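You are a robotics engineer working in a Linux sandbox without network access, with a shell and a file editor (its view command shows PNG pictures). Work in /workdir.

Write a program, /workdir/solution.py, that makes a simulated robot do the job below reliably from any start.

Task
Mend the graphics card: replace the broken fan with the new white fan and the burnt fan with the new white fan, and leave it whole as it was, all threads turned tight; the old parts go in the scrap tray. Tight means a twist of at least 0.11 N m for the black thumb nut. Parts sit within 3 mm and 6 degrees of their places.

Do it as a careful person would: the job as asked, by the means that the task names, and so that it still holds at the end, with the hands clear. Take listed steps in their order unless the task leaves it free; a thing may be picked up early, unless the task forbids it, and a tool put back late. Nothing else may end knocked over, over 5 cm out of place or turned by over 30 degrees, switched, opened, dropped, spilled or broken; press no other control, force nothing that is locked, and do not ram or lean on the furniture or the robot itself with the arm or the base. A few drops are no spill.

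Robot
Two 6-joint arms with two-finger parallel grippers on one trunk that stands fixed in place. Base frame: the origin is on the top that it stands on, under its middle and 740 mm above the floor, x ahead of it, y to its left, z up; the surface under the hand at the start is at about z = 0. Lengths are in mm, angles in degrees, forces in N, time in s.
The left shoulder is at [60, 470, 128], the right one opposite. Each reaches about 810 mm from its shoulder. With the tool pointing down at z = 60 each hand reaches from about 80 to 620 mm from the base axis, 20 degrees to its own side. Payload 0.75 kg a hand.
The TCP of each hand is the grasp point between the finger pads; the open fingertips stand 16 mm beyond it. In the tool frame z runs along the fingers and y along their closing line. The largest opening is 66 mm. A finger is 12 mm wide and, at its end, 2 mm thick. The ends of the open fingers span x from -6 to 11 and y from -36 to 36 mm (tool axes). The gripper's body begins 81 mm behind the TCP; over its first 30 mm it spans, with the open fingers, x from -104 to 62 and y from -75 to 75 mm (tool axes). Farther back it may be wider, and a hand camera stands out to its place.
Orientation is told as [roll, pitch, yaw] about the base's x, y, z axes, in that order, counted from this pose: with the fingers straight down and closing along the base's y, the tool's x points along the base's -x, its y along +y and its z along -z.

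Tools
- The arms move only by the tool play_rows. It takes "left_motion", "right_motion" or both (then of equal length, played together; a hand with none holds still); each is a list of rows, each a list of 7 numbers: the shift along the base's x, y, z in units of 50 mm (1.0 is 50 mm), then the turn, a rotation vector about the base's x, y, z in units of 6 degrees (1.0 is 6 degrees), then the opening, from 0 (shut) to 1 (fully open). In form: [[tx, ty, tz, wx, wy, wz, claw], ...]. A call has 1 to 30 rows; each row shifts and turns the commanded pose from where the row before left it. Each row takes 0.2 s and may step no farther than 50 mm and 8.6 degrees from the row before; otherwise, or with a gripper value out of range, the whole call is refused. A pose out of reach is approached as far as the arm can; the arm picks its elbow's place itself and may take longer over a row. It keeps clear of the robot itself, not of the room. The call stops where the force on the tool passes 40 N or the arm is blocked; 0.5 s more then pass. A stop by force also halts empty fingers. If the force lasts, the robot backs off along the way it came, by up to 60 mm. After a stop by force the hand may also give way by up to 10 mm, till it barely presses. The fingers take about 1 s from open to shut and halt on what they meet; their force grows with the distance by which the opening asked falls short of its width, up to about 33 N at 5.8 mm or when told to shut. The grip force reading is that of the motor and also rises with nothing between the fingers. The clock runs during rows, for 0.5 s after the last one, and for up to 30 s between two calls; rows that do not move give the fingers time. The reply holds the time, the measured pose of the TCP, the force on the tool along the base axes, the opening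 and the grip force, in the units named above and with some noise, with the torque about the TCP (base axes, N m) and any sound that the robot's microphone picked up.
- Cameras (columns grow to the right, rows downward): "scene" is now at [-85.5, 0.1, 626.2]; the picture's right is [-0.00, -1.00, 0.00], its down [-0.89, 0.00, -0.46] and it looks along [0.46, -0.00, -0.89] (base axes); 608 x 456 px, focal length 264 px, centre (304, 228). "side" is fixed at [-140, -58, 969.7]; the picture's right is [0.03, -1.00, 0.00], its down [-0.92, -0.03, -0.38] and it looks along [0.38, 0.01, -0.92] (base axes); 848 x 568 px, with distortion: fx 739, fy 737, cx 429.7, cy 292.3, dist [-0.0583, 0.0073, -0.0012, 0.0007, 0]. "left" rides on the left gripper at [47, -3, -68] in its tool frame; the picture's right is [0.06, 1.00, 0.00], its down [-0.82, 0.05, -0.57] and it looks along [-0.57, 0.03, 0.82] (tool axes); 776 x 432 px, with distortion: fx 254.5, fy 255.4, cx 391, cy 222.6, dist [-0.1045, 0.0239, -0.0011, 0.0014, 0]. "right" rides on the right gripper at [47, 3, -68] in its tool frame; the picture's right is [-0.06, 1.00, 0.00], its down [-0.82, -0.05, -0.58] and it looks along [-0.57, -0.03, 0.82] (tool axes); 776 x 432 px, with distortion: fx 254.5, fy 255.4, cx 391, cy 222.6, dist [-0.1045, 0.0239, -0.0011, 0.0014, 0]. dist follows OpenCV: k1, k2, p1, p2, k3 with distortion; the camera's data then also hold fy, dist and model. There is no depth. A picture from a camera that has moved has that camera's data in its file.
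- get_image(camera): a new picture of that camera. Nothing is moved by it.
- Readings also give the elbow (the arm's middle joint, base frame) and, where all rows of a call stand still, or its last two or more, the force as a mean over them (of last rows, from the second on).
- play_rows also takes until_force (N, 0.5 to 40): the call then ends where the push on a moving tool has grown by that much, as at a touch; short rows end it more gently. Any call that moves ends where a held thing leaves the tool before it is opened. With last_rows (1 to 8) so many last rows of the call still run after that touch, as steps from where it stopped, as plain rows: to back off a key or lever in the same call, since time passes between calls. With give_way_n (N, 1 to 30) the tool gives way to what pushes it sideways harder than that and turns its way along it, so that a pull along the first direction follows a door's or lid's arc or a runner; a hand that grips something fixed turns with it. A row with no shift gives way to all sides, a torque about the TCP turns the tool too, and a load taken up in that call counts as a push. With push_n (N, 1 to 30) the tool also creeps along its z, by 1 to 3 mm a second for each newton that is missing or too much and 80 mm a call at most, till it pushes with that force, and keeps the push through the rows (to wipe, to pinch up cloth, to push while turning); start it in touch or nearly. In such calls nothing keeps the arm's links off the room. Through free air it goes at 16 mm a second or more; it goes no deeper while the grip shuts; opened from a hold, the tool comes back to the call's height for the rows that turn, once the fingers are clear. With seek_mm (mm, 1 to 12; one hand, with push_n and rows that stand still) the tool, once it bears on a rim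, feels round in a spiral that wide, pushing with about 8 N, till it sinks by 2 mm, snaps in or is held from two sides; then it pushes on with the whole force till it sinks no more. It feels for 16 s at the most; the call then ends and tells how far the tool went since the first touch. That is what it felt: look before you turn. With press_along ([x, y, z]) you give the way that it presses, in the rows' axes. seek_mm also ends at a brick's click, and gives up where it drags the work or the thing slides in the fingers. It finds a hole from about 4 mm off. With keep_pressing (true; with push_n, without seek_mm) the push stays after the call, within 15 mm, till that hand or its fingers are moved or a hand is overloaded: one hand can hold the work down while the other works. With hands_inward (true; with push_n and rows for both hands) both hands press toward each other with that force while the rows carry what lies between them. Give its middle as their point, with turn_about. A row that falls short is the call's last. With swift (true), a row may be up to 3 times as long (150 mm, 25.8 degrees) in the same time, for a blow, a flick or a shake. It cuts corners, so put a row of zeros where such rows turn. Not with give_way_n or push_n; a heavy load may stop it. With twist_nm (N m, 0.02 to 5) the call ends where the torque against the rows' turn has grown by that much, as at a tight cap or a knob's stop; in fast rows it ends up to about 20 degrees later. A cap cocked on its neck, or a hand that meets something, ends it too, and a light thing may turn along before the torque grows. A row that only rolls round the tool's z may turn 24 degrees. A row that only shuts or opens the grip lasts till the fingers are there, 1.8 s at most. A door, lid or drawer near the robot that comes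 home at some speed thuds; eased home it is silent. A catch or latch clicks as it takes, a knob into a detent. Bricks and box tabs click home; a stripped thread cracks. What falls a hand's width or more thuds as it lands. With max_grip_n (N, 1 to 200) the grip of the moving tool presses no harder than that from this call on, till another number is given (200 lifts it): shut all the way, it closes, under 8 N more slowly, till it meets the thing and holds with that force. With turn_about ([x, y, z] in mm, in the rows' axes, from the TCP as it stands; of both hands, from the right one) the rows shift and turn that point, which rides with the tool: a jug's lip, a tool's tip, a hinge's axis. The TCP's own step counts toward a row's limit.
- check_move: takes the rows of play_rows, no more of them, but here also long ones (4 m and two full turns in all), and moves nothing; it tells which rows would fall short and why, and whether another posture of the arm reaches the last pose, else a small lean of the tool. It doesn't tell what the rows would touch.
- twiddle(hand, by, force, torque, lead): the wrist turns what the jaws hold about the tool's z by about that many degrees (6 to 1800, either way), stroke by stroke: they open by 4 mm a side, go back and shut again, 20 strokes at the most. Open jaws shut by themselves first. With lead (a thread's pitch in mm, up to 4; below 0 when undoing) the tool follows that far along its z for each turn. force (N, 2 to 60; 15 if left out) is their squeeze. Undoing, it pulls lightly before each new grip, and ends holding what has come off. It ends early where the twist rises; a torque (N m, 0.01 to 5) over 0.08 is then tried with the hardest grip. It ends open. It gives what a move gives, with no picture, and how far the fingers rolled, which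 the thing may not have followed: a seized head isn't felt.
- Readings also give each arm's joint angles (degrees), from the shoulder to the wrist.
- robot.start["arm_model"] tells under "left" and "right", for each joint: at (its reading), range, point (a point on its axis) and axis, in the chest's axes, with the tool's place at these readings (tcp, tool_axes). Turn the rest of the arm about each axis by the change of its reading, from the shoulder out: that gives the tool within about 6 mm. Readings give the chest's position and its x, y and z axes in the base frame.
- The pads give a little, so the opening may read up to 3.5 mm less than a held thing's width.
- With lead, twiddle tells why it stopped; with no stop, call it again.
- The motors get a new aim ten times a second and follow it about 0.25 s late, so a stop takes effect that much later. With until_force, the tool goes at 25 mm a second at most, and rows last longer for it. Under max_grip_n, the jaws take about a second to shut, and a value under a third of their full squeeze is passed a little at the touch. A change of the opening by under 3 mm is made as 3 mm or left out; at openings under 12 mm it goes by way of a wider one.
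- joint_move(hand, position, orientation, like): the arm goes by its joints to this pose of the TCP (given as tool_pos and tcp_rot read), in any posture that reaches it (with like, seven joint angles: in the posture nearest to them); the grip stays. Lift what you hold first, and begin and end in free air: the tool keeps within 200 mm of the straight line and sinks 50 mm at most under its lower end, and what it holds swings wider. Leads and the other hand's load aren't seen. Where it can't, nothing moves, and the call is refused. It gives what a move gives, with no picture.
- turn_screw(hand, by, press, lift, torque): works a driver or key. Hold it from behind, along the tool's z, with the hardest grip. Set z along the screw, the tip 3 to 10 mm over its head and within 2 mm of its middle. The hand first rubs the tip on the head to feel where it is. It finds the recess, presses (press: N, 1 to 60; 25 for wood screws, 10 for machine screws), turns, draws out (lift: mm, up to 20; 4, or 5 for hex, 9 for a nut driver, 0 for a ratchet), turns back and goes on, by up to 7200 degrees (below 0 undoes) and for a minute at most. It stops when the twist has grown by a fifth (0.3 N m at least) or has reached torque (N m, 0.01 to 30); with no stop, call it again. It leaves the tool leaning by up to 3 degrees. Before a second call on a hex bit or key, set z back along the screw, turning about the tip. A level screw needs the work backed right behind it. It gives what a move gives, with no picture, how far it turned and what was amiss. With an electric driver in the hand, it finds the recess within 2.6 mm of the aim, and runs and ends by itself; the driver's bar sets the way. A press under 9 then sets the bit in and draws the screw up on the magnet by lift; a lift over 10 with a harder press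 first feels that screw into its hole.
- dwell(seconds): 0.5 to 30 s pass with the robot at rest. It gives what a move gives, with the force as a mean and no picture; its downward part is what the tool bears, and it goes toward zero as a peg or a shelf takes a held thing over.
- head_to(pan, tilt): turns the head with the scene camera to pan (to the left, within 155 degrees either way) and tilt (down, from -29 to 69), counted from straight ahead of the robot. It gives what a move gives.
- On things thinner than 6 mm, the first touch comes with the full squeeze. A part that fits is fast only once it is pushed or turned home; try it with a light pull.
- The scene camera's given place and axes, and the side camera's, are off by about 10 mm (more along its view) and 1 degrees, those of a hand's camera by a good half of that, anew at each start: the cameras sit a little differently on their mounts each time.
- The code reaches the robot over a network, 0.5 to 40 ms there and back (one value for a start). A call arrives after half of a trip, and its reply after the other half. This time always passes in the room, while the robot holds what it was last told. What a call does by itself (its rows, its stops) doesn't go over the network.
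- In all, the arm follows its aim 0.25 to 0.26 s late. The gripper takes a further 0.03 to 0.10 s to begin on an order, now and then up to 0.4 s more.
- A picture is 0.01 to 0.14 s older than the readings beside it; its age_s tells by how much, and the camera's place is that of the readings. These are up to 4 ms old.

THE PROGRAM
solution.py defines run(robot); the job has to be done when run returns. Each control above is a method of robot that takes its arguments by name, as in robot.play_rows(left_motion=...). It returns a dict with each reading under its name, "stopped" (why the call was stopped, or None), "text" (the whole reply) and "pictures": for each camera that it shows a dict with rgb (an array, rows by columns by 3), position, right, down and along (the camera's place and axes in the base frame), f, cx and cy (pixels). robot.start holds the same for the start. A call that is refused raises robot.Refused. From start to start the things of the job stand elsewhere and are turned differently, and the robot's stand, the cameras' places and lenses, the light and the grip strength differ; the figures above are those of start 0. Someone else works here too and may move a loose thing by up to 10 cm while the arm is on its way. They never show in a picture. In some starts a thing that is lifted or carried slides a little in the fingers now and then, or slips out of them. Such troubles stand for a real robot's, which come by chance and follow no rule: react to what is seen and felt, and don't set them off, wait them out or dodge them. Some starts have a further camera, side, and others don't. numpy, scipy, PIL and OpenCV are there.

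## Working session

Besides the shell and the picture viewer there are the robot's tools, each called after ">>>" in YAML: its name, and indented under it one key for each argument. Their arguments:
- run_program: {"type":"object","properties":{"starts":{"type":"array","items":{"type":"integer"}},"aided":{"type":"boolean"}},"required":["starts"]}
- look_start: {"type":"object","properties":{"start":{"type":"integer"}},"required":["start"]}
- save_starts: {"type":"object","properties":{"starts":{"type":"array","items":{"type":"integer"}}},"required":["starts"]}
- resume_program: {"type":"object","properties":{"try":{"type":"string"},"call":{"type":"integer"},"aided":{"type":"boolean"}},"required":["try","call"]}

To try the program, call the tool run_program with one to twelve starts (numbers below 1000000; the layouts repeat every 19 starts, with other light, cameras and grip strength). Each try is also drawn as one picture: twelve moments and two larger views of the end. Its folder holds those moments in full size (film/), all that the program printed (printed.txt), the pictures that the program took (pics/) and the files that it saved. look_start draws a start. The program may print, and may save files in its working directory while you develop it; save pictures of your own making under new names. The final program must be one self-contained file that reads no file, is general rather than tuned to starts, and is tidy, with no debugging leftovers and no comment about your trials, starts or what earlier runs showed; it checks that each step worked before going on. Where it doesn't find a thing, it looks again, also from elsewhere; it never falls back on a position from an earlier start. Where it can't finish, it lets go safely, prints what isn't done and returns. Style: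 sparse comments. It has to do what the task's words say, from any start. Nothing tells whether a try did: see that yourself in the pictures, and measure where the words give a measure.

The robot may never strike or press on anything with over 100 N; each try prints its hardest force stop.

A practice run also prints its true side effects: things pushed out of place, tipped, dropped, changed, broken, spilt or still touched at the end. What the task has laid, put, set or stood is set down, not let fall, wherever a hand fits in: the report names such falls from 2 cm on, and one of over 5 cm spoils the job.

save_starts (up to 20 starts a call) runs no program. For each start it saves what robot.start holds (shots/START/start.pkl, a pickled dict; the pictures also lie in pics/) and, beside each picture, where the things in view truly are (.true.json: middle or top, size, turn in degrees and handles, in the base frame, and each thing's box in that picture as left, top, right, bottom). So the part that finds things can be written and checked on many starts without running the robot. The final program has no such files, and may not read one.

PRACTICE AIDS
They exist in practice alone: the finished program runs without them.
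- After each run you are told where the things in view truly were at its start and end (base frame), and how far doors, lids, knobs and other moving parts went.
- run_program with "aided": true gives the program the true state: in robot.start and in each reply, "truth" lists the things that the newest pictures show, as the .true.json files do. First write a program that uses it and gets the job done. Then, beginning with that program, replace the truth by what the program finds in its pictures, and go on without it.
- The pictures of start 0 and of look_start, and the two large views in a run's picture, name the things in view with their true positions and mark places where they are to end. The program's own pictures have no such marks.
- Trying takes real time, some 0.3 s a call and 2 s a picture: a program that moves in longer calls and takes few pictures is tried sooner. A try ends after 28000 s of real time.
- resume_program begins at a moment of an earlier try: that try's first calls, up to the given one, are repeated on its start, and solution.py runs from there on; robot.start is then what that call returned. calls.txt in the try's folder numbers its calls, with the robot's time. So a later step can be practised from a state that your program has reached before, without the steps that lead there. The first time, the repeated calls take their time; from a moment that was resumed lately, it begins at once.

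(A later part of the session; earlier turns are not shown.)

>>> run_program:
  starts: [260,261,262,263,264,265,266,267,268,269,270,271]
  aided: false

```text
start 260: the program ran to its end; ended at 810 s after 639 calls; force stops 0; side effects: none; picture: runs/118_start260/film.png
truly, at the start (base frame, mm): clamped graphics card middle [191.0, 23.0, 36.0], turned -81.0 degrees; white fan middle [196.0, 369.0, 10.0], turned -82.0 degrees; white fan middle [191.0, 23.0, 54.0], turned -81.0 degrees; white fan middle [208.0, 286.0, 10.0], turned -82.0 degrees; red shroud middle [191.0, 23.0, 59.0], turned -81.0 degrees; black thumb nut middle [176.0, 121.0, 72.0], turned -81.0 degrees; black thumb nut middle [206.0, -75.0, 72.0], turned -81.0 degrees; broken fan middle [182.0, 80.0, 54.0], turned -81.0 degrees; burnt fan middle [200.0, -34.0, 54.0], turned -81.0 degrees; vga scrap top [207.0, -289.0, 4.0], turned -119.0 degrees; graphics card leaflet middle [437.0, 11.0, 133.0], turned -85.0 degrees; scrap tray middle [207.0, -289.0, 14.0], turned -119.0 degrees; spares tray middle [202.0, 328.0, 6.0], turned -82.0 degrees; yellow cloth middle [293.0, -587.0, 18.0], its own corners [[178.0, -602.0, 2.0], [280.0, -582.0, 1.0], [345.0, -509.0, 6.0], [255.0, -639.0, 2.0]], 22% lying open
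truly, at the end (base frame, mm): clamped graphics card middle [191.0, 23.0, 36.0], turned -81.0 degrees; white fan middle [183.0, 80.0, 54.0], turned -82.0 degrees; white fan middle [191.0, 23.0, 54.0], turned -81.0 degrees; white fan middle [200.0, -35.0, 54.0], turned -81.0 degrees; red shroud middle [192.0, 23.0, 59.0], turned -82.0 degrees; black thumb nut middle [176.0, 121.0, 72.0], turned -21.0 degrees; black thumb nut middle [206.0, -75.0, 72.0], turned 22.0 degrees; broken fan middle [231.0, -254.0, 10.0], turned -119.0 degrees; burnt fan middle [192.0, -321.0, 10.0], turned -119.0 degrees; vga scrap top [208.0, -289.0, 4.0], turned -119.0 degrees; yellow cloth middle [293.0, -587.0, 18.0], its own corners [[178.0, -602.0, 2.0], [280.0, -582.0, 1.0], [345.0, -509.0, 6.0], [255.0, -639.0, 2.0]], 22% lying open; spares tray middle [202.0, 328.0, 6.0], turned -82.0 degrees; scrap tray middle [208.0, -289.0, 14.0], turned -119.0 degrees; orange staff t-shirt middle [327.0, 697.0, 48.0], its own corners (two of the hem, then the upper outer ends) [[336.0, 603.0, 8.0], [308.0, 707.0, 6.0], [457.0, 617.0, 16.0], [268.0, 628.0, 5.0]], the middle of its top edge [360.0, 808.0, 8.0], 12% lying open; wash basket middle [350.0, 705.0, 35.0], turned -90.0 degrees
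put_on_shroud: the shroud is not to be seen
The graphics card is mended.

start 261: the program ran to its end; ended at 766 s after 609 calls; force stops 0; side effects: none; picture: runs/118_start261/film.png
truly, at the start (base frame, mm): clamped graphics card middle [170.0, -12.0, 36.0], turned -78.0 degrees; white fan middle [234.0, 300.0, 10.0], turned -83.0 degrees; white fan middle [170.0, -12.0, 54.0], turned -78.0 degrees; white fan middle [244.0, 217.0, 10.0], turned -83.0 degrees; red shroud middle [170.0, -12.0, 59.0], turned -78.0 degrees; black thumb nut middle [149.0, 85.0, 72.0], turned -78.0 degrees; black thumb nut middle [191.0, -109.0, 72.0], turned -78.0 degrees; broken fan middle [157.0, 44.0, 54.0], turned -78.0 degrees; burnt fan middle [182.0, -69.0, 54.0], turned -78.0 degrees; vga scrap top [220.0, -303.0, 4.0], turned -83.0 degrees; graphics card leaflet middle [432.0, 4.0, 133.0], turned -96.0 degrees; scrap tray middle [220.0, -303.0, 14.0], turned -83.0 degrees; spares tray middle [239.0, 259.0, 6.0], turned -83.0 degrees; yellow cloth middle [293.0, -637.0, 18.0], its own corners [[178.0, -652.0, 2.0], [280.0, -632.0, 1.0], [345.0, -559.0, 6.0], [255.0, -689.0, 2.0]], 22% lying open
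truly, at the end (base frame, mm): clamped graphics card middle [170.0, -12.0, 36.0], turned -78.0 degrees; white fan middle [157.0, 45.0, 54.0], turned -78.0 degrees; white fan middle [170.0, -12.0, 54.0], turned -78.0 degrees; white fan middle [182.0, -69.0, 54.0], turned -78.0 degrees; red shroud middle [170.0, -12.0, 59.0], turned -77.0 degrees; black thumb nut middle [148.0, 84.0, 72.0], turned -5.0 degrees; black thumb nut middle [191.0, -109.0, 72.0], turned 27.0 degrees; broken fan middle [215.0, -264.0, 10.0], turned -83.0 degrees; burnt fan middle [223.0, -341.0, 10.0], turned -83.0 degrees; vga scrap top [220.0, -303.0, 4.0], turned -83.0 degrees; orange staff t-shirt middle [327.0, 647.0, 48.0], its own corners (two of the hem, then the upper outer ends) [[336.0, 553.0, 8.0], [308.0, 657.0, 6.0], [457.0, 567.0, 16.0], [268.0, 578.0, 5.0]], the middle of its top edge [360.0, 758.0, 8.0], 12% lying open; scrap tray middle [220.0, -303.0, 14.0], turned -83.0 degrees; yellow cloth middle [293.0, -637.0, 18.0], its own corners [[178.0, -652.0, 2.0], [280.0, -632.0, 1.0], [345.0, -559.0, 6.0], [255.0, -689.0, 2.0]], 22% lying open; spares tray middle [239.0, 259.0, 6.0], turned -83.0 degrees; wash basket middle [350.0, 655.0, 35.0], turned -90.0 degrees
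The graphics card is mended.

start 262: the program ran to its end; ended at 835 s after 663 calls; force stops 0; side effects: none; picture: runs/118_start262/film.png
truly, at the start (base frame, mm): clamped graphics card middle [224.0, 25.0, 36.0], turned -73.0 degrees; white fan middle [184.0, 337.0, 10.0], turned -85.0 degrees; white fan middle [224.0, 25.0, 54.0], turned -73.0 degrees; white fan middle [191.0, 253.0, 10.0], turned -85.0 degrees; red shroud middle [224.0, 25.0, 59.0], turned -73.0 degrees; black thumb nut middle [195.0, 119.0, 72.0], turned -73.0 degrees; black thumb nut middle [253.0, -70.0, 72.0], turned -73.0 degrees; broken fan middle [207.0, 80.0, 54.0], turned -73.0 degrees; burnt fan middle [241.0, -31.0, 54.0], turned -73.0 degrees; vga scrap top [196.0, -262.0, 4.0], turned -104.0 degrees; graphics card leaflet middle [469.0, 9.0, 133.0], turned -84.0 degrees; scrap tray middle [196.0, -262.0, 14.0], turned -104.0 degrees; spares tray middle [188.0, 295.0, 6.0], turned -85.0 degrees
truly, at the end (base frame, mm): clamped graphics card middle [223.0, 24.0, 36.0], turned -73.0 degrees; white fan middle [207.0, 80.0, 54.0], turned -73.0 degrees; white fan middle [223.0, 24.0, 54.0], turned -73.0 degrees; white fan middle [240.0, -31.0, 54.0], turned -74.0 degrees; red shroud middle [223.0, 24.0, 59.0], turned -73.0 degrees; black thumb nut middle [195.0, 119.0, 72.0], turned -1.0 degrees; black thumb nut middle [252.0, -71.0, 72.0], turned 48.0 degrees; broken fan middle [205.0, -223.0, 10.0], turned -104.0 degrees; burnt fan middle [188.0, -299.0, 10.0], turned -104.0 degrees; vga scrap top [196.0, -262.0, 4.0], turned -104.0 degrees; yellow cloth middle [293.0, -587.0, 18.0], its own corners [[178.0, -602.0, 2.0], [280.0, -582.0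, 1.0], [345.0, -509.0, 6.0], [255.0, -639.0, 2.0]], 22% lying open; spares tray middle [188.0, 295.0, 6.0], turned -85.0 degrees; scrap tray middle [196.0, -262.0, 14.0], turned -104.0 degrees; orange staff t-shirt middle [327.0, 697.0, 48.0], its own corners (two of the hem, then the upper outer ends) [[336.0, 603.0, 8.0], [308.0, 707.0, 6.0], [457.0, 617.0, 16.0], [268.0, 628.0, 5.0]], the middle of its top edge [360.0, 808.0, 8.0], 12% lying open; wash basket middle [350.0, 705.0, 35.0], turned -90.0 degrees
take_off_shroud: something lies under the shroud
The graphics card is mended.

start 263: the program ran to its end; ended at 850 s after 692 calls; force stops 0; side effects: none; picture: runs/118_start263/film.png
truly, at the start (base frame, mm): clamped graphics card middle [241.0, -88.0, 36.0], turned -88.0 degrees; white fan middle [252.0, 239.0, 10.0], turned -107.0 degrees; white fan middle [241.0, -88.0, 54.0], turned -88.0 degrees; white fan middle [227.0, 159.0, 10.0], turned -107.0 degrees; red shroud middle [241.0, -88.0, 59.0], turned -88.0 degrees; black thumb nut middle [238.0, 11.0, 72.0], turned -88.0 degrees; black thumb nut middle [244.0, -187.0, 72.0], turned -88.0 degrees; broken fan middle [239.0, -30.0, 54.0], turned -88.0 degrees; burnt fan middle [243.0, -146.0, 54.0], turned -88.0 degrees; vga scrap top [223.0, -379.0, 4.0], turned -67.0 degrees; orange staff t-shirt middle [327.0, 597.0, 48.0], its own corners (two of the hem, then the upper outer ends) [[336.0, 503.0, 8.0], [308.0, 607.0, 6.0], [457.0, 517.0, 16.0], [268.0, 528.0, 5.0]], the middle of its top edge [360.0, 708.0, 8.0], 12% lying open; wash basket middle [350.0, 605.0, 35.0], turned -90.0 degrees; scrap tray middle [223.0, -379.0, 14.0], turned -67.0 degrees; yellow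 cloth middle [293.0, -687.0, 18.0], its own corners [[178.0, -702.0, 2.0], [280.0, -682.0, 1.0], [345.0, -609.0, 6.0], [255.0, -739.0, 2.0]], 22% lying open; spares tray middle [239.0, 199.0, 6.0], turned -107.0 degrees; graphics card leaflet middle [478.0, -69.0, 133.0], turned -89.0 degrees
truly, at the end (base frame, mm): clamped graphics card middle [240.0, -88.0, 36.0], turned -88.0 degrees; white fan middle [239.0, -30.0, 54.0], turned -89.0 degrees; white fan middle [240.0, -88.0, 54.0], turned -88.0 degrees; white fan middle [242.0, -146.0, 54.0], turned -88.0 degrees; red shroud middle [240.0, -88.0, 59.0], turned -88.0 degrees; black thumb nut middle [238.0, 11.0, 72.0], turned -64.0 degrees; black thumb nut middle [243.0, -187.0, 72.0], turned 14.0 degrees; broken fan middle [210.0, -343.0, 10.0], turned -67.0 degrees; burnt fan middle [235.0, -413.0, 10.0], turned 113.0 degrees; vga scrap top [223.0, -379.0, 4.0], turned -67.0 degrees; orange staff t-shirt middle [327.0, 597.0, 48.0], its own corners (two of the hem, then the upper outer ends) [[336.0, 503.0, 8.0], [308.0, 607.0, 6.0], [457.0, 517.0, 16.0], [268.0, 528.0, 5.0]], the middle of its top edge [360.0, 708.0, 8.0], 12% lying open; scrap tray middle [223.0, -379.0, 14.0], turned -67.0 degrees; wash basket middle [350.0, 605.0, 35.0], turned -90.0 degrees; yellow cloth middle [293.0, -687.0, 18.0], its own corners [[178.0, -702.0, 2.0], [280.0, -682.0, 1.0], [345.0, -609.0, 6.0], [255.0, -739.0, 2.0]], 22% lying open; spares tray middle [239.0, 199.0, 6.0], turned -107.0 degrees; graphics card leaflet middle [478.0, -69.0, 133.0], turned -89.0 degrees
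The graphics card is mended.

start 264: the program ran to its end; ended at 779 s after 630 calls; force stops 0; side effects: none; picture: runs/118_start264/film.png
truly, at the start (base frame, mm): clamped graphics card middle [217.0, 50.0, 36.0], turned -82.0 degrees; white fan middle [221.0, 365.0, 10.0], turned -115.0 degrees; white fan middle [217.0, 50.0, 54.0], turned -82.0 degrees; white fan middle [185.0, 289.0, 10.0], turned -115.0 degrees; red shroud middle [217.0, 50.0, 59.0], turned -82.0 degrees; black thumb nut middle [204.0, 148.0, 72.0], turned -82.0 degrees; black thumb nut middle [230.0, -48.0, 72.0], turned -82.0 degrees; broken fan middle [209.0, 107.0, 54.0], turned -82.0 degrees; burnt fan middle [225.0, -8.0, 54.0], turned -82.0 degrees; vga scrap top [203.0, -251.0, 4.0], turned -105.0 degrees; graphics card leaflet middle [430.0, 58.0, 133.0], turned -91.0 degrees; scrap tray middle [203.0, -251.0, 14.0], turned -105.0 degrees; spares tray middle [203.0, 327.0, 6.0], turned -115.0 degrees
truly, at the end (base frame, mm): clamped graphics card middle [217.0, 50.0, 36.0], turned -82.0 degrees; white fan middle [209.0, 107.0, 54.0], turned -83.0 degrees; white fan middle [217.0, 50.0, 54.0], turned -82.0 degrees; white fan middle [225.0, -8.0, 54.0], turned -82.0 degrees; red shroud middle [217.0, 49.0, 59.0], turned -83.0 degrees; black thumb nut middle [203.0, 148.0, 72.0], turned -26.0 degrees; black thumb nut middle [230.0, -49.0, 72.0], turned 19.0 degrees; broken fan middle [212.0, -215.0, 10.0], turned -106.0 degrees; burnt fan middle [193.0, -288.0, 10.0], turned -105.0 degrees; vga scrap top [203.0, -251.0, 4.0], turned -105.0 degrees; yellow cloth middle [293.0, -587.0, 18.0], its own corners [[178.0, -602.0, 2.0], [280.0, -582.0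, 1.0], [345.0, -509.0, 6.0], [255.0, -639.0, 2.0]], 22% lying open; spares tray middle [203.0, 327.0, 6.0], turned -115.0 degrees; scrap tray middle [203.0, -251.0, 14.0], turned -105.0 degrees; orange staff t-shirt middle [327.0, 697.0, 48.0], its own corners (two of the hem, then the upper outer ends) [[336.0, 603.0, 8.0], [308.0, 707.0, 6.0], [457.0, 617.0, 16.0], [268.0, 628.0, 5.0]], the middle of its top edge [360.0, 808.0, 8.0], 12% lying open; wash basket middle [350.0, 705.0, 35.0], turned -90.0 degrees; graphics card leaflet middle [430.0, 58.0, 133.0], turned -91.0 degrees
The graphics card is mended.

start 265: the program ran to its end; ended at 805 s after 625 calls; force stops 0; side effects: none; picture: runs/118_start265/film.png
truly, at the start (base frame, mm): clamped graphics card middle [269.0, -95.0, 36.0], turned -92.0 degrees; white fan middle [187.0, 279.0, 10.0], turned -92.0 degrees; white fan middle [269.0, -95.0, 54.0], turned -92.0 degrees; white fan middle [184.0, 195.0, 10.0], turned -92.0 degrees; red shroud middle [269.0, -95.0, 59.0], turned -92.0 degrees; black thumb nut middle [273.0, 4.0, 72.0], turned -92.0 degrees; black thumb nut middle [265.0, -194.0, 72.0], turned -92.0 degrees; broken fan middle [272.0, -37.0, 54.0], turned -92.0 degrees; burnt fan middle [267.0, -153.0, 54.0], turned -92.0 degrees; vga scrap top [235.0, -373.0, 4.0], turned -66.0 degrees; orange staff t-shirt middle [327.0, 597.0, 48.0], its own corners (two of the hem, then the upper outer ends) [[336.0, 503.0, 8.0], [308.0, 607.0, 6.0], [457.0, 517.0, 16.0], [268.0, 528.0, 5.0]], the middle of its top edge [360.0, 708.0, 8.0], 12% lying open; wash basket middle [350.0, 605.0, 35.0], turned -90.0 degrees; scrap tray middle [235.0, -373.0, 14.0], turned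 -66.0 degrees; yellow cloth middle [293.0, -687.0, 18.0], its own corners [[178.0, -702.0, 2.0], [280.0, -682.0, 1.0], [345.0, -609.0, 6.0], [255.0, -739.0, 2.0]], 22% lying open; graphics card leaflet middle [488.0, -105.0, 133.0], turned -82.0 degrees; spares tray middle [186.0, 237.0, 6.0], turned -92.0 degrees
truly, at the end (base frame, mm): clamped graphics card middle [269.0, -95.0, 36.0], turned -92.0 degrees; white fan middle [272.0, -37.0, 54.0], turned -92.0 degrees; white fan middle [269.0, -95.0, 54.0], turned -92.0 degrees; white fan middle [267.0, -153.0, 54.0], turned -92.0 degrees; red shroud middle [269.0, -94.0, 59.0], turned -92.0 degrees; black thumb nut middle [273.0, 4.0, 72.0], turned -37.0 degrees; black thumb nut middle [265.0, -194.0, 72.0], turned 23.0 degrees; broken fan middle [219.0, -338.0, 10.0], turned -66.0 degrees; burnt fan middle [247.0, -410.0, 10.0], turned 114.0 degrees; vga scrap top [235.0, -373.0, 4.0], turned -66.0 degrees; orange staff t-shirt middle [327.0, 597.0, 48.0], its own corners (two of the hem, then the upper outer ends) [[336.0, 503.0, 8.0], [308.0, 607.0, 6.0], [457.0, 517.0, 16.0], [268.0, 528.0, 5.0]], the middle of its top edge [360.0, 708.0, 8.0], 12% lying open; scrap tray middle [235.0, -373.0, 14.0], turned -66.0 degrees; wash basket middle [350.0, 605.0, 35.0], turned -90.0 degrees; yellow cloth middle [293.0, -687.0, 18.0], its own corners [[178.0, -702.0, 2.0], [280.0, -682.0, 1.0], [345.0, -609.0, 6.0], [255.0, -739.0, 2.0]], 22% lying open; spares tray middle [186.0, 237.0, 6.0], turned -92.0 degrees; graphics card leaflet middle [488.0, -105.0, 133.0], turned -82.0 degrees
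The graphics card is mended.

start 266: the program ran to its end; ended at 862 s after 684 calls; force stops 0; side effects: none; picture: runs/118_start266/film.png
truly, at the start (base frame, mm): clamped graphics card middle [241.0, -37.0, 36.0], turned -85.0 degrees; white fan middle [219.0, 310.0, 10.0], turned -85.0 degrees; white fan middle [241.0, -37.0, 54.0], turned -85.0 degrees; white fan middle [239.0, 243.0, 10.0], turned -173.0 degrees; red shroud middle [241.0, -37.0, 59.0], turned -85.0 degrees; black thumb nut middle [232.0, 62.0, 72.0], turned -85.0 degrees; black thumb nut middle [250.0, -135.0, 72.0], turned -85.0 degrees; broken fan middle [236.0, 21.0, 54.0], turned -85.0 degrees; burnt fan middle [246.0, -95.0, 54.0], turned -85.0 degrees; vga scrap top [248.0, -337.0, 4.0], turned -79.0 degrees; graphics card leaflet middle [475.0, -76.0, 133.0], turned -89.0 degrees; scrap tray middle [248.0, -337.0, 14.0], turned -79.0 degrees; spares tray middle [223.0, 268.0, 6.0], turned -85.0 degrees; yellow cloth middle [293.0, -687.0, 18.0], its own corners [[178.0, -702.0, 2.0], [280.0, -682.0, 1.0], [345.0, -609.0, 6.0], [255.0, -739.0, 2.0]], 22% lying open
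truly, at the end (base frame, mm): clamped graphics card middle [241.0, -37.0, 36.0], turned -85.0 degrees; white fan middle [236.0, 21.0, 54.0], turned -85.0 degrees; white fan middle [241.0, -37.0, 54.0], turned -85.0 degrees; white fan middle [247.0, -94.0, 54.0], turned -85.0 degrees; red shroud middle [241.0, -36.0, 59.0], turned -84.0 degrees; black thumb nut middle [232.0, 62.0, 72.0], turned -32.0 degrees; black thumb nut middle [250.0, -135.0, 72.0], turned 20.0 degrees; broken fan middle [242.0, -301.0, 10.0], turned -79.0 degrees; burnt fan middle [257.0, -374.0, 10.0], turned -79.0 degrees; vga scrap top [249.0, -337.0, 4.0], turned -79.0 degrees; orange staff t-shirt middle [327.0, 597.0, 48.0], its own corners (two of the hem, then the upper outer ends) [[336.0, 503.0, 8.0], [308.0, 607.0, 6.0], [457.0, 517.0, 16.0], [268.0, 528.0, 5.0]], the middle of its top edge [360.0, 708.0, 8.0], 12% lying open; scrap tray middle [249.0, -337.0, 14.0], turned -79.0 degrees; wash basket middle [350.0, 605.0, 35.0], turned -90.0 degrees; spares tray middle [223.0, 268.0, 6.0], turned -85.0 degrees; yellow cloth middle [293.0, -687.0, 18.0], its own corners [[178.0, -702.0, 2.0], [280.0, -682.0, 1.0], [345.0, -609.0, 6.0], [255.0, -739.0, 2.0]], 22% lying open; graphics card leaflet middle [475.0, -76.0, 133.0], turned -89.0 degrees
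fit_fan: the new fan does not lie in its seat
The graphics card is mended.

start 267: the program ran to its end; ended at 789 s after 620 calls; force stops 0; side effects: none; picture: runs/118_start267/film.png
truly, at the start (base frame, mm): clamped graphics card middle [255.0, 57.0, 36.0], turned -89.0 degrees; white fan middle [224.0, 405.0, 10.0], turned -110.0 degrees; white fan middle [255.0, 57.0, 54.0], turned -89.0 degrees; white fan middle [195.0, 326.0, 10.0], turned -110.0 degrees; red shroud middle [255.0, 57.0, 59.0], turned -89.0 degrees; black thumb nut middle [254.0, 156.0, 72.0], turned -89.0 degrees; black thumb nut middle [256.0, -42.0, 72.0], turned -89.0 degrees; broken fan middle [255.0, 115.0, 54.0], turned -89.0 degrees; burnt fan middle [256.0, -1.0, 54.0], turned -89.0 degrees; vga scrap top [244.0, -255.0, 4.0], turned -79.0 degrees; graphics card leaflet middle [488.0, 120.0, 133.0], turned -76.0 degrees; scrap tray middle [244.0, -255.0, 14.0], turned -79.0 degrees; spares tray middle [209.0, 365.0, 6.0], turned -110.0 degrees
truly, at the end (base frame, mm): clamped graphics card middle [255.0, 57.0, 36.0], turned -89.0 degrees; white fan middle [255.0, 115.0, 54.0], turned -90.0 degrees; white fan middle [255.0, 57.0, 54.0], turned -89.0 degrees; white fan middle [256.0, -2.0, 54.0], turned -90.0 degrees; red shroud middle [256.0, 56.0, 59.0], turned -90.0 degrees; black thumb nut middle [254.0, 156.0, 72.0], turned -60.0 degrees; black thumb nut middle [256.0, -42.0, 72.0], turned 1.0 degrees; broken fan middle [239.0, -214.0, 10.0], turned -79.0 degrees; burnt fan middle [252.0, -291.0, 10.0], turned -79.0 degrees; vga scrap top [244.0, -255.0, 4.0], turned -79.0 degrees; yellow cloth middle [293.0, -587.0, 18.0], its own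 corners [[178.0, -602.0, 2.0], [280.0, -582.0, 1.0], [345.0, -509.0, 6.0], [255.0, -639.0, 2.0]], 22% lying open; spares tray middle [209.0, 365.0, 6.0], turned -110.0 degrees; scrap tray middle [244.0, -255.0, 14.0], turned -79.0 degrees; orange staff t-shirt middle [327.0, 697.0, 48.0], its own corners (two of the hem, then the upper outer ends) [[336.0, 603.0, 8.0], [308.0, 707.0, 6.0], [457.0, 617.0, 16.0], [268.0, 628.0, 5.0]], the middle of its top edge [360.0, 808.0, 8.0], 12% lying open; wash basket middle [350.0, 705.0, 35.0], turned -90.0 degrees; graphics card leaflet middle [488.0, 120.0, 133.0], turned -76.0 degrees
The graphics card is mended.

start 268: the program ran to its end; ended at 778 s after 616 calls; force stops 0; side effects: none; picture: runs/118_start268/film.png
truly, at the start (base frame, mm): clamped graphics card middle [220.0, 34.0, 36.0], turned -108.0 degrees; white fan middle [249.0, 402.0, 10.0], turned -119.0 degrees; white fan middle [220.0, 34.0, 54.0], turned -108.0 degrees; white fan middle [209.0, 328.0, 10.0], turned -119.0 degrees; red shroud middle [220.0, 34.0, 59.0], turned -108.0 degrees; black thumb nut middle [250.0, 128.0, 72.0], turned -108.0 degrees; black thumb nut middle [189.0, -61.0, 72.0], turned -108.0 degrees; broken fan middle [237.0, 89.0, 54.0], turned -108.0 degrees; burnt fan middle [202.0, -22.0, 54.0], turned -108.0 degrees; vga scrap top [249.0, -243.0, 4.0], turned -74.0 degrees; graphics card leaflet middle [476.0, 109.0, 133.0], turned -82.0 degrees; scrap tray middle [249.0, -243.0, 14.0], turned -74.0 degrees; spares tray middle [229.0, 365.0, 6.0], turned -119.0 degrees
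truly, at the end (base frame, mm): clamped graphics card middle [219.0, 34.0, 36.0], turned -108.0 degrees; white fan middle [237.0, 89.0, 54.0], turned -108.0 degrees; white fan middle [219.0, 34.0, 54.0], turned -108.0 degrees; white fan middle [202.0, -22.0, 54.0], turned -108.0 degrees; red shroud middle [219.0, 33.0, 59.0], turned -108.0 degrees; black thumb nut middle [249.0, 128.0, 72.0], turned -82.0 degrees; black thumb nut middle [189.0, -61.0, 72.0], turned -35.0 degrees; broken fan middle [240.0, -206.0, 10.0], turned -74.0 degrees; burnt fan middle [261.0, -277.0, 10.0], turned -74.0 degrees; vga scrap top [249.0, -243.0, 4.0], turned -74.0 degrees; spares tray middle [229.0, 365.0, 6.0], turned -119.0 degrees; yellow cloth middle [293.0, -587.0, 18.0], its own corners [[178.0, -602.0, 2.0], [280.0, -582.0, 1.0], [345.0, -509.0, 6.0], [255.0, -639.0, 2.0]], 22% lying open; scrap tray middle [249.0, -243.0, 14.0], turned -74.0 degrees; orange staff t-shirt middle [327.0, 697.0, 48.0], its own corners (two of the hem, then the upper outer ends) [[336.0, 603.0, 8.0], [308.0, 707.0, 6.0], [457.0, 617.0, 16.0], [268.0, 628.0, 5.0]], the middle of its top edge [360.0, 808.0, 8.0], 12% lying open; wash basket middle [350.0, 705.0, 35.0], turned -90.0 degrees; graphics card leaflet middle [476.0, 109.0, 133.0], turned -82.0 degrees
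The graphics card is mended.

start 269: the program ran to its end; ended at 902 s after 697 calls; force stops 0; side effects: none; picture: runs/118_start269/film.png
truly, at the start (base frame, mm): clamped graphics card middle [221.0, 21.0, 36.0], turned -110.0 degrees; white fan middle [224.0, 326.0, 10.0], turned -98.0 degrees; white fan middle [221.0, 21.0, 54.0], turned -110.0 degrees; white fan middle [211.0, 243.0, 10.0], turned -98.0 degrees; red shroud middle [221.0, 21.0, 59.0], turned -110.0 degrees; black thumb nut middle [255.0, 115.0, 72.0], turned -110.0 degrees; black thumb nut middle [188.0, -72.0, 72.0], turned -110.0 degrees; broken fan middle [241.0, 76.0, 54.0], turned -110.0 degrees; burnt fan middle [202.0, -33.0, 54.0], turned -110.0 degrees; vga scrap top [251.0, -284.0, 4.0], turned -80.0 degrees; graphics card leaflet middle [461.0, 130.0, 133.0], turned -86.0 degrees; scrap tray middle [251.0, -284.0, 14.0], turned -80.0 degrees; spares tray middle [218.0, 285.0, 6.0], turned -98.0 degrees
truly, at the end (base frame, mm): clamped graphics card middle [221.0, 22.0, 36.0], turned -109.0 degrees; white fan middle [240.0, 77.0, 54.0], turned -110.0 degrees; white fan middle [221.0, 22.0, 54.0], turned -109.0 degrees; white fan middle [202.0, -33.0, 54.0], turned -110.0 degrees; red shroud middle [221.0, 22.0, 59.0], turned 71.0 degrees; black thumb nut middle [254.0, 115.0, 72.0], turned -90.0 degrees; black thumb nut middle [188.0, -72.0, 72.0], turned -50.0 degrees; broken fan middle [244.0, -246.0, 10.0], turned -80.0 degrees; burnt fan middle [260.0, -319.0, 10.0], turned -79.0 degrees; vga scrap top [251.0, -284.0, 4.0], turned -80.0 degrees; yellow cloth middle [293.0, -587.0, 18.0], its own corners [[178.0, -602.0, 2.0], [280.0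, -582.0, 1.0], [345.0, -509.0, 6.0], [255.0, -639.0, 2.0]], 22% lying open; scrap tray middle [251.0, -284.0, 14.0], turned -80.0 degrees; spares tray middle [218.0, 285.0, 6.0], turned -98.0 degrees; orange staff t-shirt middle [327.0, 697.0, 48.0], its own corners (two of the hem, then the upper outer ends) [[336.0, 603.0, 8.0], [308.0, 707.0, 6.0], [457.0, 617.0, 16.0], [268.0, 628.0, 5.0]], the middle of its top edge [360.0, 808.0, 8.0], 12% lying open; wash basket middle [350.0, 705.0, 35.0], turned -90.0 degrees; graphics card leaflet middle [461.0, 130.0, 133.0], turned -86.0 degrees
take_off_shroud: the shroud slipped out of the fingers
The graphics card is mended.

start 270: the program ran to its end; ended at 830 s after 666 calls; force stops 0; side effects: none; picture: runs/118_start270/film.png
truly, at the start (base frame, mm): clamped graphics card middle [138.0, -31.0, 36.0], turned -90.0 degrees; white fan middle [212.0, 361.0, 10.0], turned -95.0 degrees; white fan middle [138.0, -31.0, 54.0], turned -90.0 degrees; white fan middle [205.0, 277.0, 10.0], turned -95.0 degrees; red shroud middle [138.0, -31.0, 59.0], turned -90.0 degrees; black thumb nut middle [137.0, 68.0, 72.0], turned -90.0 degrees; black thumb nut middle [138.0, -130.0, 72.0], turned -90.0 degrees; broken fan middle [137.0, 27.0, 54.0], turned -90.0 degrees; burnt fan middle [138.0, -89.0, 54.0], turned -90.0 degrees; vga scrap top [207.0, -299.0, 4.0], turned -108.0 degrees; orange staff t-shirt middle [327.0, 647.0, 48.0], its own corners (two of the hem, then the upper outer ends) [[336.0, 553.0, 8.0], [308.0, 657.0, 6.0], [457.0, 567.0, 16.0], [268.0, 578.0, 5.0]], the middle of its top edge [360.0, 758.0, 8.0], 12% lying open; wash basket middle [350.0, 655.0, 35.0], turned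 -90.0 degrees; spares tray middle [209.0, 319.0, 6.0], turned -95.0 degrees; scrap tray middle [207.0, -299.0, 14.0], turned -108.0 degrees; graphics card leaflet middle [400.0, 112.0, 133.0], turned -85.0 degrees; yellow cloth middle [293.0, -637.0, 18.0], its own corners [[178.0, -652.0, 2.0], [280.0, -632.0, 1.0], [345.0, -559.0, 6.0], [255.0, -689.0, 2.0]], 22% lying open
truly, at the end (base frame, mm): clamped graphics card middle [138.0, -31.0, 36.0], turned -90.0 degrees; white fan middle [137.0, 27.0, 54.0], turned -90.0 degrees; white fan middle [138.0, -31.0, 54.0], turned -90.0 degrees; white fan middle [138.0, -89.0, 54.0], turned -89.0 degrees; red shroud middle [138.0, -30.0, 59.0], turned -89.0 degrees; black thumb nut middle [137.0, 68.0, 72.0], turned -33.0 degrees; black thumb nut middle [138.0, -130.0, 72.0], turned -3.0 degrees; broken fan middle [218.0, -265.0, 10.0], turned -108.0 degrees; burnt fan middle [199.0, -332.0, 10.0], turned -108.0 degrees; vga scrap top [207.0, -298.0, 4.0], turned -108.0 degrees; orange staff t-shirt middle [327.0, 647.0, 48.0], its own corners (two of the hem, then the upper outer ends) [[336.0, 553.0, 8.0], [308.0, 657.0, 6.0], [457.0, 567.0, 16.0], [268.0, 578.0, 5.0]], the middle of its top edge [360.0, 758.0, 8.0], 12% lying open; spares tray middle [209.0, 319.0, 6.0], turned -95.0 degrees; scrap tray middle [207.0, -298.0, 14.0], turned -108.0 degrees; yellow cloth middle [293.0, -637.0, 18.0], its own corners [[178.0, -652.0, 2.0], [280.0, -632.0, 1.0], [345.0, -559.0, 6.0], [255.0, -689.0, 2.0]], 22% lying open; wash basket middle [350.0, 655.0, 35.0], turned -90.0 degrees; graphics card leaflet middle [400.0, 112.0, 133.0], turned -85.0 degrees
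fit_fan: the hand does not get to its place
The graphics card is mended.

start 271: the program ran to its end; ended at 797 s after 616 calls; force stops 0; side effects: none; picture: runs/118_start271/film.png
truly, at the start (base frame, mm): clamped graphics card middle [158.0, -24.0, 36.0], turned -96.0 degrees; white fan middle [194.0, 311.0, 10.0], turned -96.0 degrees; white fan middle [158.0, -24.0, 54.0], turned -96.0 degrees; white fan middle [203.0, 227.0, 10.0], turned 165.0 degrees; red shroud middle [158.0, -24.0, 59.0], turned -96.0 degrees; black thumb nut middle [168.0, 75.0, 72.0], turned -96.0 degrees; black thumb nut middle [148.0, -122.0, 72.0], turned -96.0 degrees; broken fan middle [164.0, 34.0, 54.0], turned -96.0 degrees; burnt fan middle [152.0, -82.0, 54.0], turned -96.0 degrees; vga scrap top [192.0, -297.0, 4.0], turned -113.0 degrees; graphics card leaflet middle [427.0, 120.0, 133.0], turned -108.0 degrees; scrap tray middle [192.0, -297.0, 14.0], turned -113.0 degrees; spares tray middle [190.0, 269.0, 6.0], turned -96.0 degrees; yellow cloth middle [293.0, -637.0, 18.0], its own corners [[178.0, -652.0, 2.0], [280.0, -632.0, 1.0], [345.0, -559.0, 6.0], [255.0, -689.0, 2.0]], 22% lying open
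truly, at the end (base frame, mm): clamped graphics card middle [158.0, -24.0, 36.0], turned -96.0 degrees; white fan middle [164.0, 33.0, 54.0], turned -96.0 degrees; white fan middle [158.0, -24.0, 54.0], turned -96.0 degrees; white fan middle [152.0, -82.0, 54.0], turned -96.0 degrees; red shroud middle [157.0, -23.0, 59.0], turned -96.0 degrees; black thumb nut middle [168.0, 75.0, 72.0], turned -70.0 degrees; black thumb nut middle [148.0, -122.0, 72.0], turned -9.0 degrees; broken fan middle [207.0, -260.0, 10.0], turned -114.0 degrees; burnt fan middle [176.0, -334.0, 10.0], turned -113.0 degrees; vga scrap top [192.0, -297.0, 4.0], turned -113.0 degrees; orange staff t-shirt middle [327.0, 647.0, 48.0], its own corners (two of the hem, then the upper outer ends) [[336.0, 553.0, 8.0], [308.0, 657.0, 6.0], [457.0, 567.0, 16.0], [268.0, 578.0, 5.0]], the middle of its top edge [360.0, 758.0, 8.0], 12% lying open; scrap tray middle [192.0, -297.0, 14.0], turned -113.0 degrees; yellow cloth middle [293.0, -637.0, 18.0], its own corners [[178.0, -652.0, 2.0], [280.0, -632.0, 1.0], [345.0, -559.0, 6.0], [255.0, -689.0, 2.0]], 22% lying open; wash basket middle [350.0, 655.0, 35.0], turned -90.0 degrees; spares tray middle [190.0, 269.0, 6.0], turned -96.0 degrees; graphics card leaflet middle [427.0, 120.0, 133.0], turned -108.0 degrees
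fit_fan: the new fan is not to be seen
The graphics card is mended.
```

```bash
cd /workdir && cmp solution.py final_e.py && cmp solution.py runs/118_start271/solution.py && echo "same as tested" && python3 - <<'E'
import cv2, glob, numpy as np
ims = []
for n in range(260, 272):
    im = cv2.imread(sorted(glob.glob(f'runs/118_start{n}/film/*.png'))[-1]); h, w = im.shape[:2]
    im = cv2.resize(im[int(.25*h):int(.75*h), int(.15*w):int(.85*w)], (516, 276), interpolation=cv2.INTER_CUBIC)
    cv2.putText(im, str(n), (5, 22), 0, .7, (0, 255, 0), 2); ims.append(im)
cv2.imwrite('v/ends.png', np.vstack([np.hstack(ims[i:i+3]) for i in range(0, 12, 3)]))
E
```

```text
same as tested
```

View /workdir/v/ends.png

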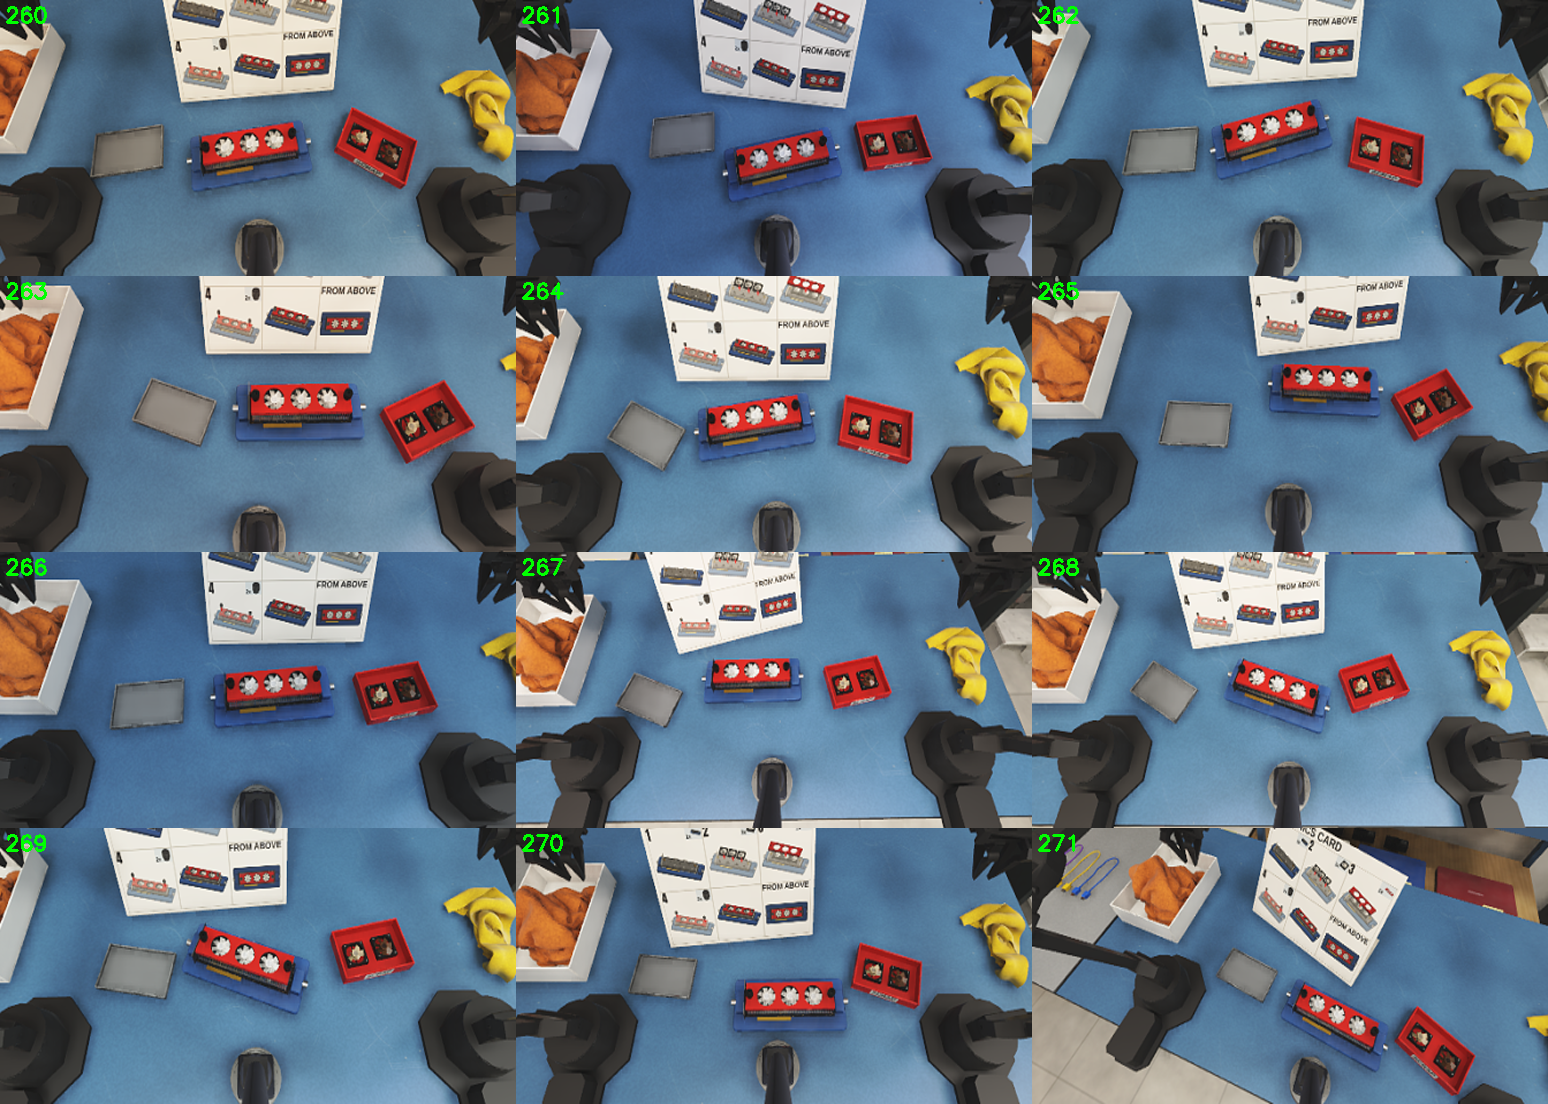

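View /workdir/runs/118_start269/film.png

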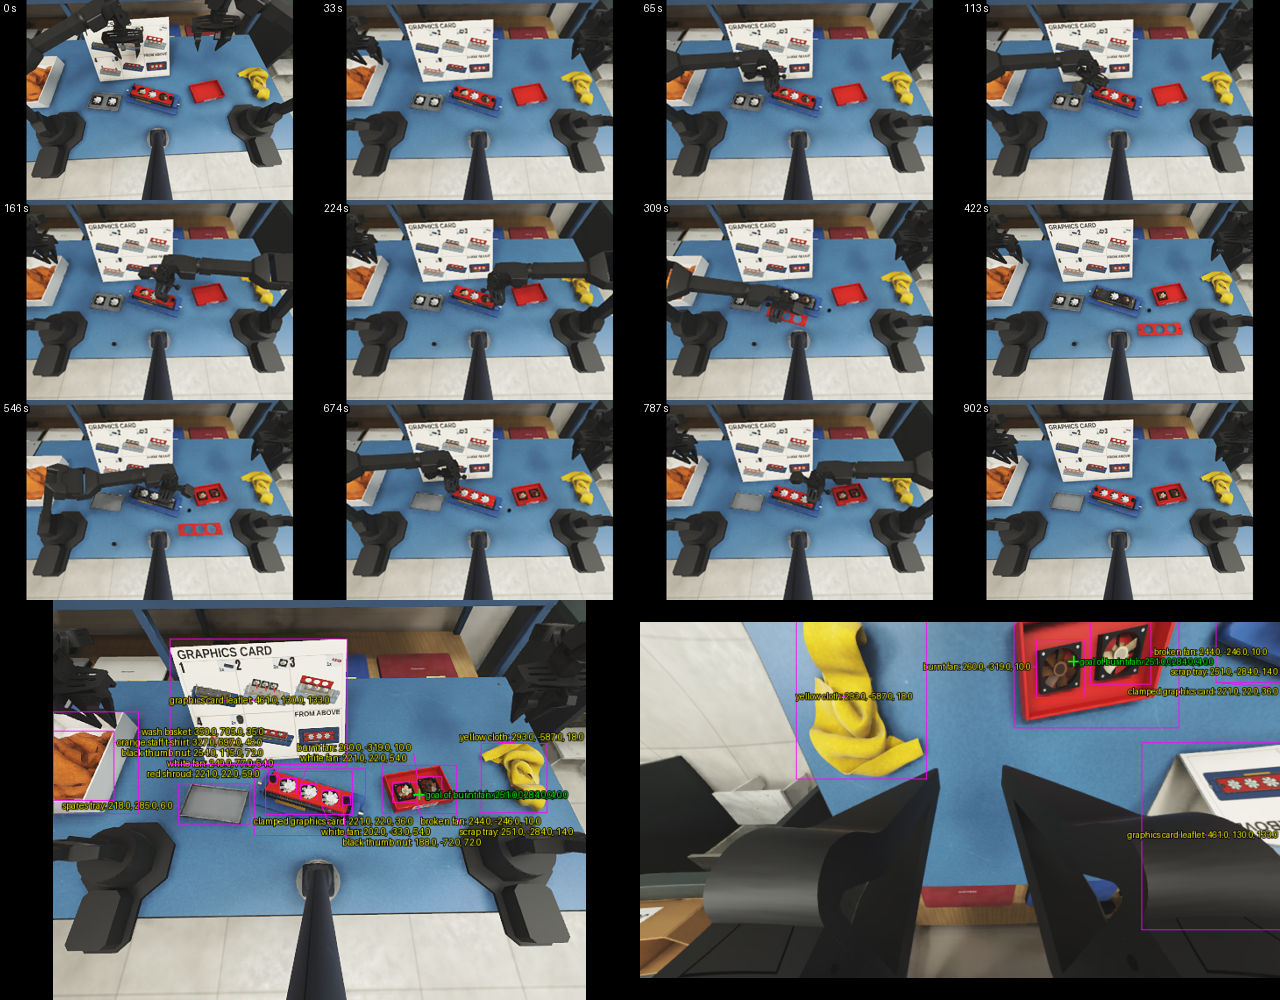

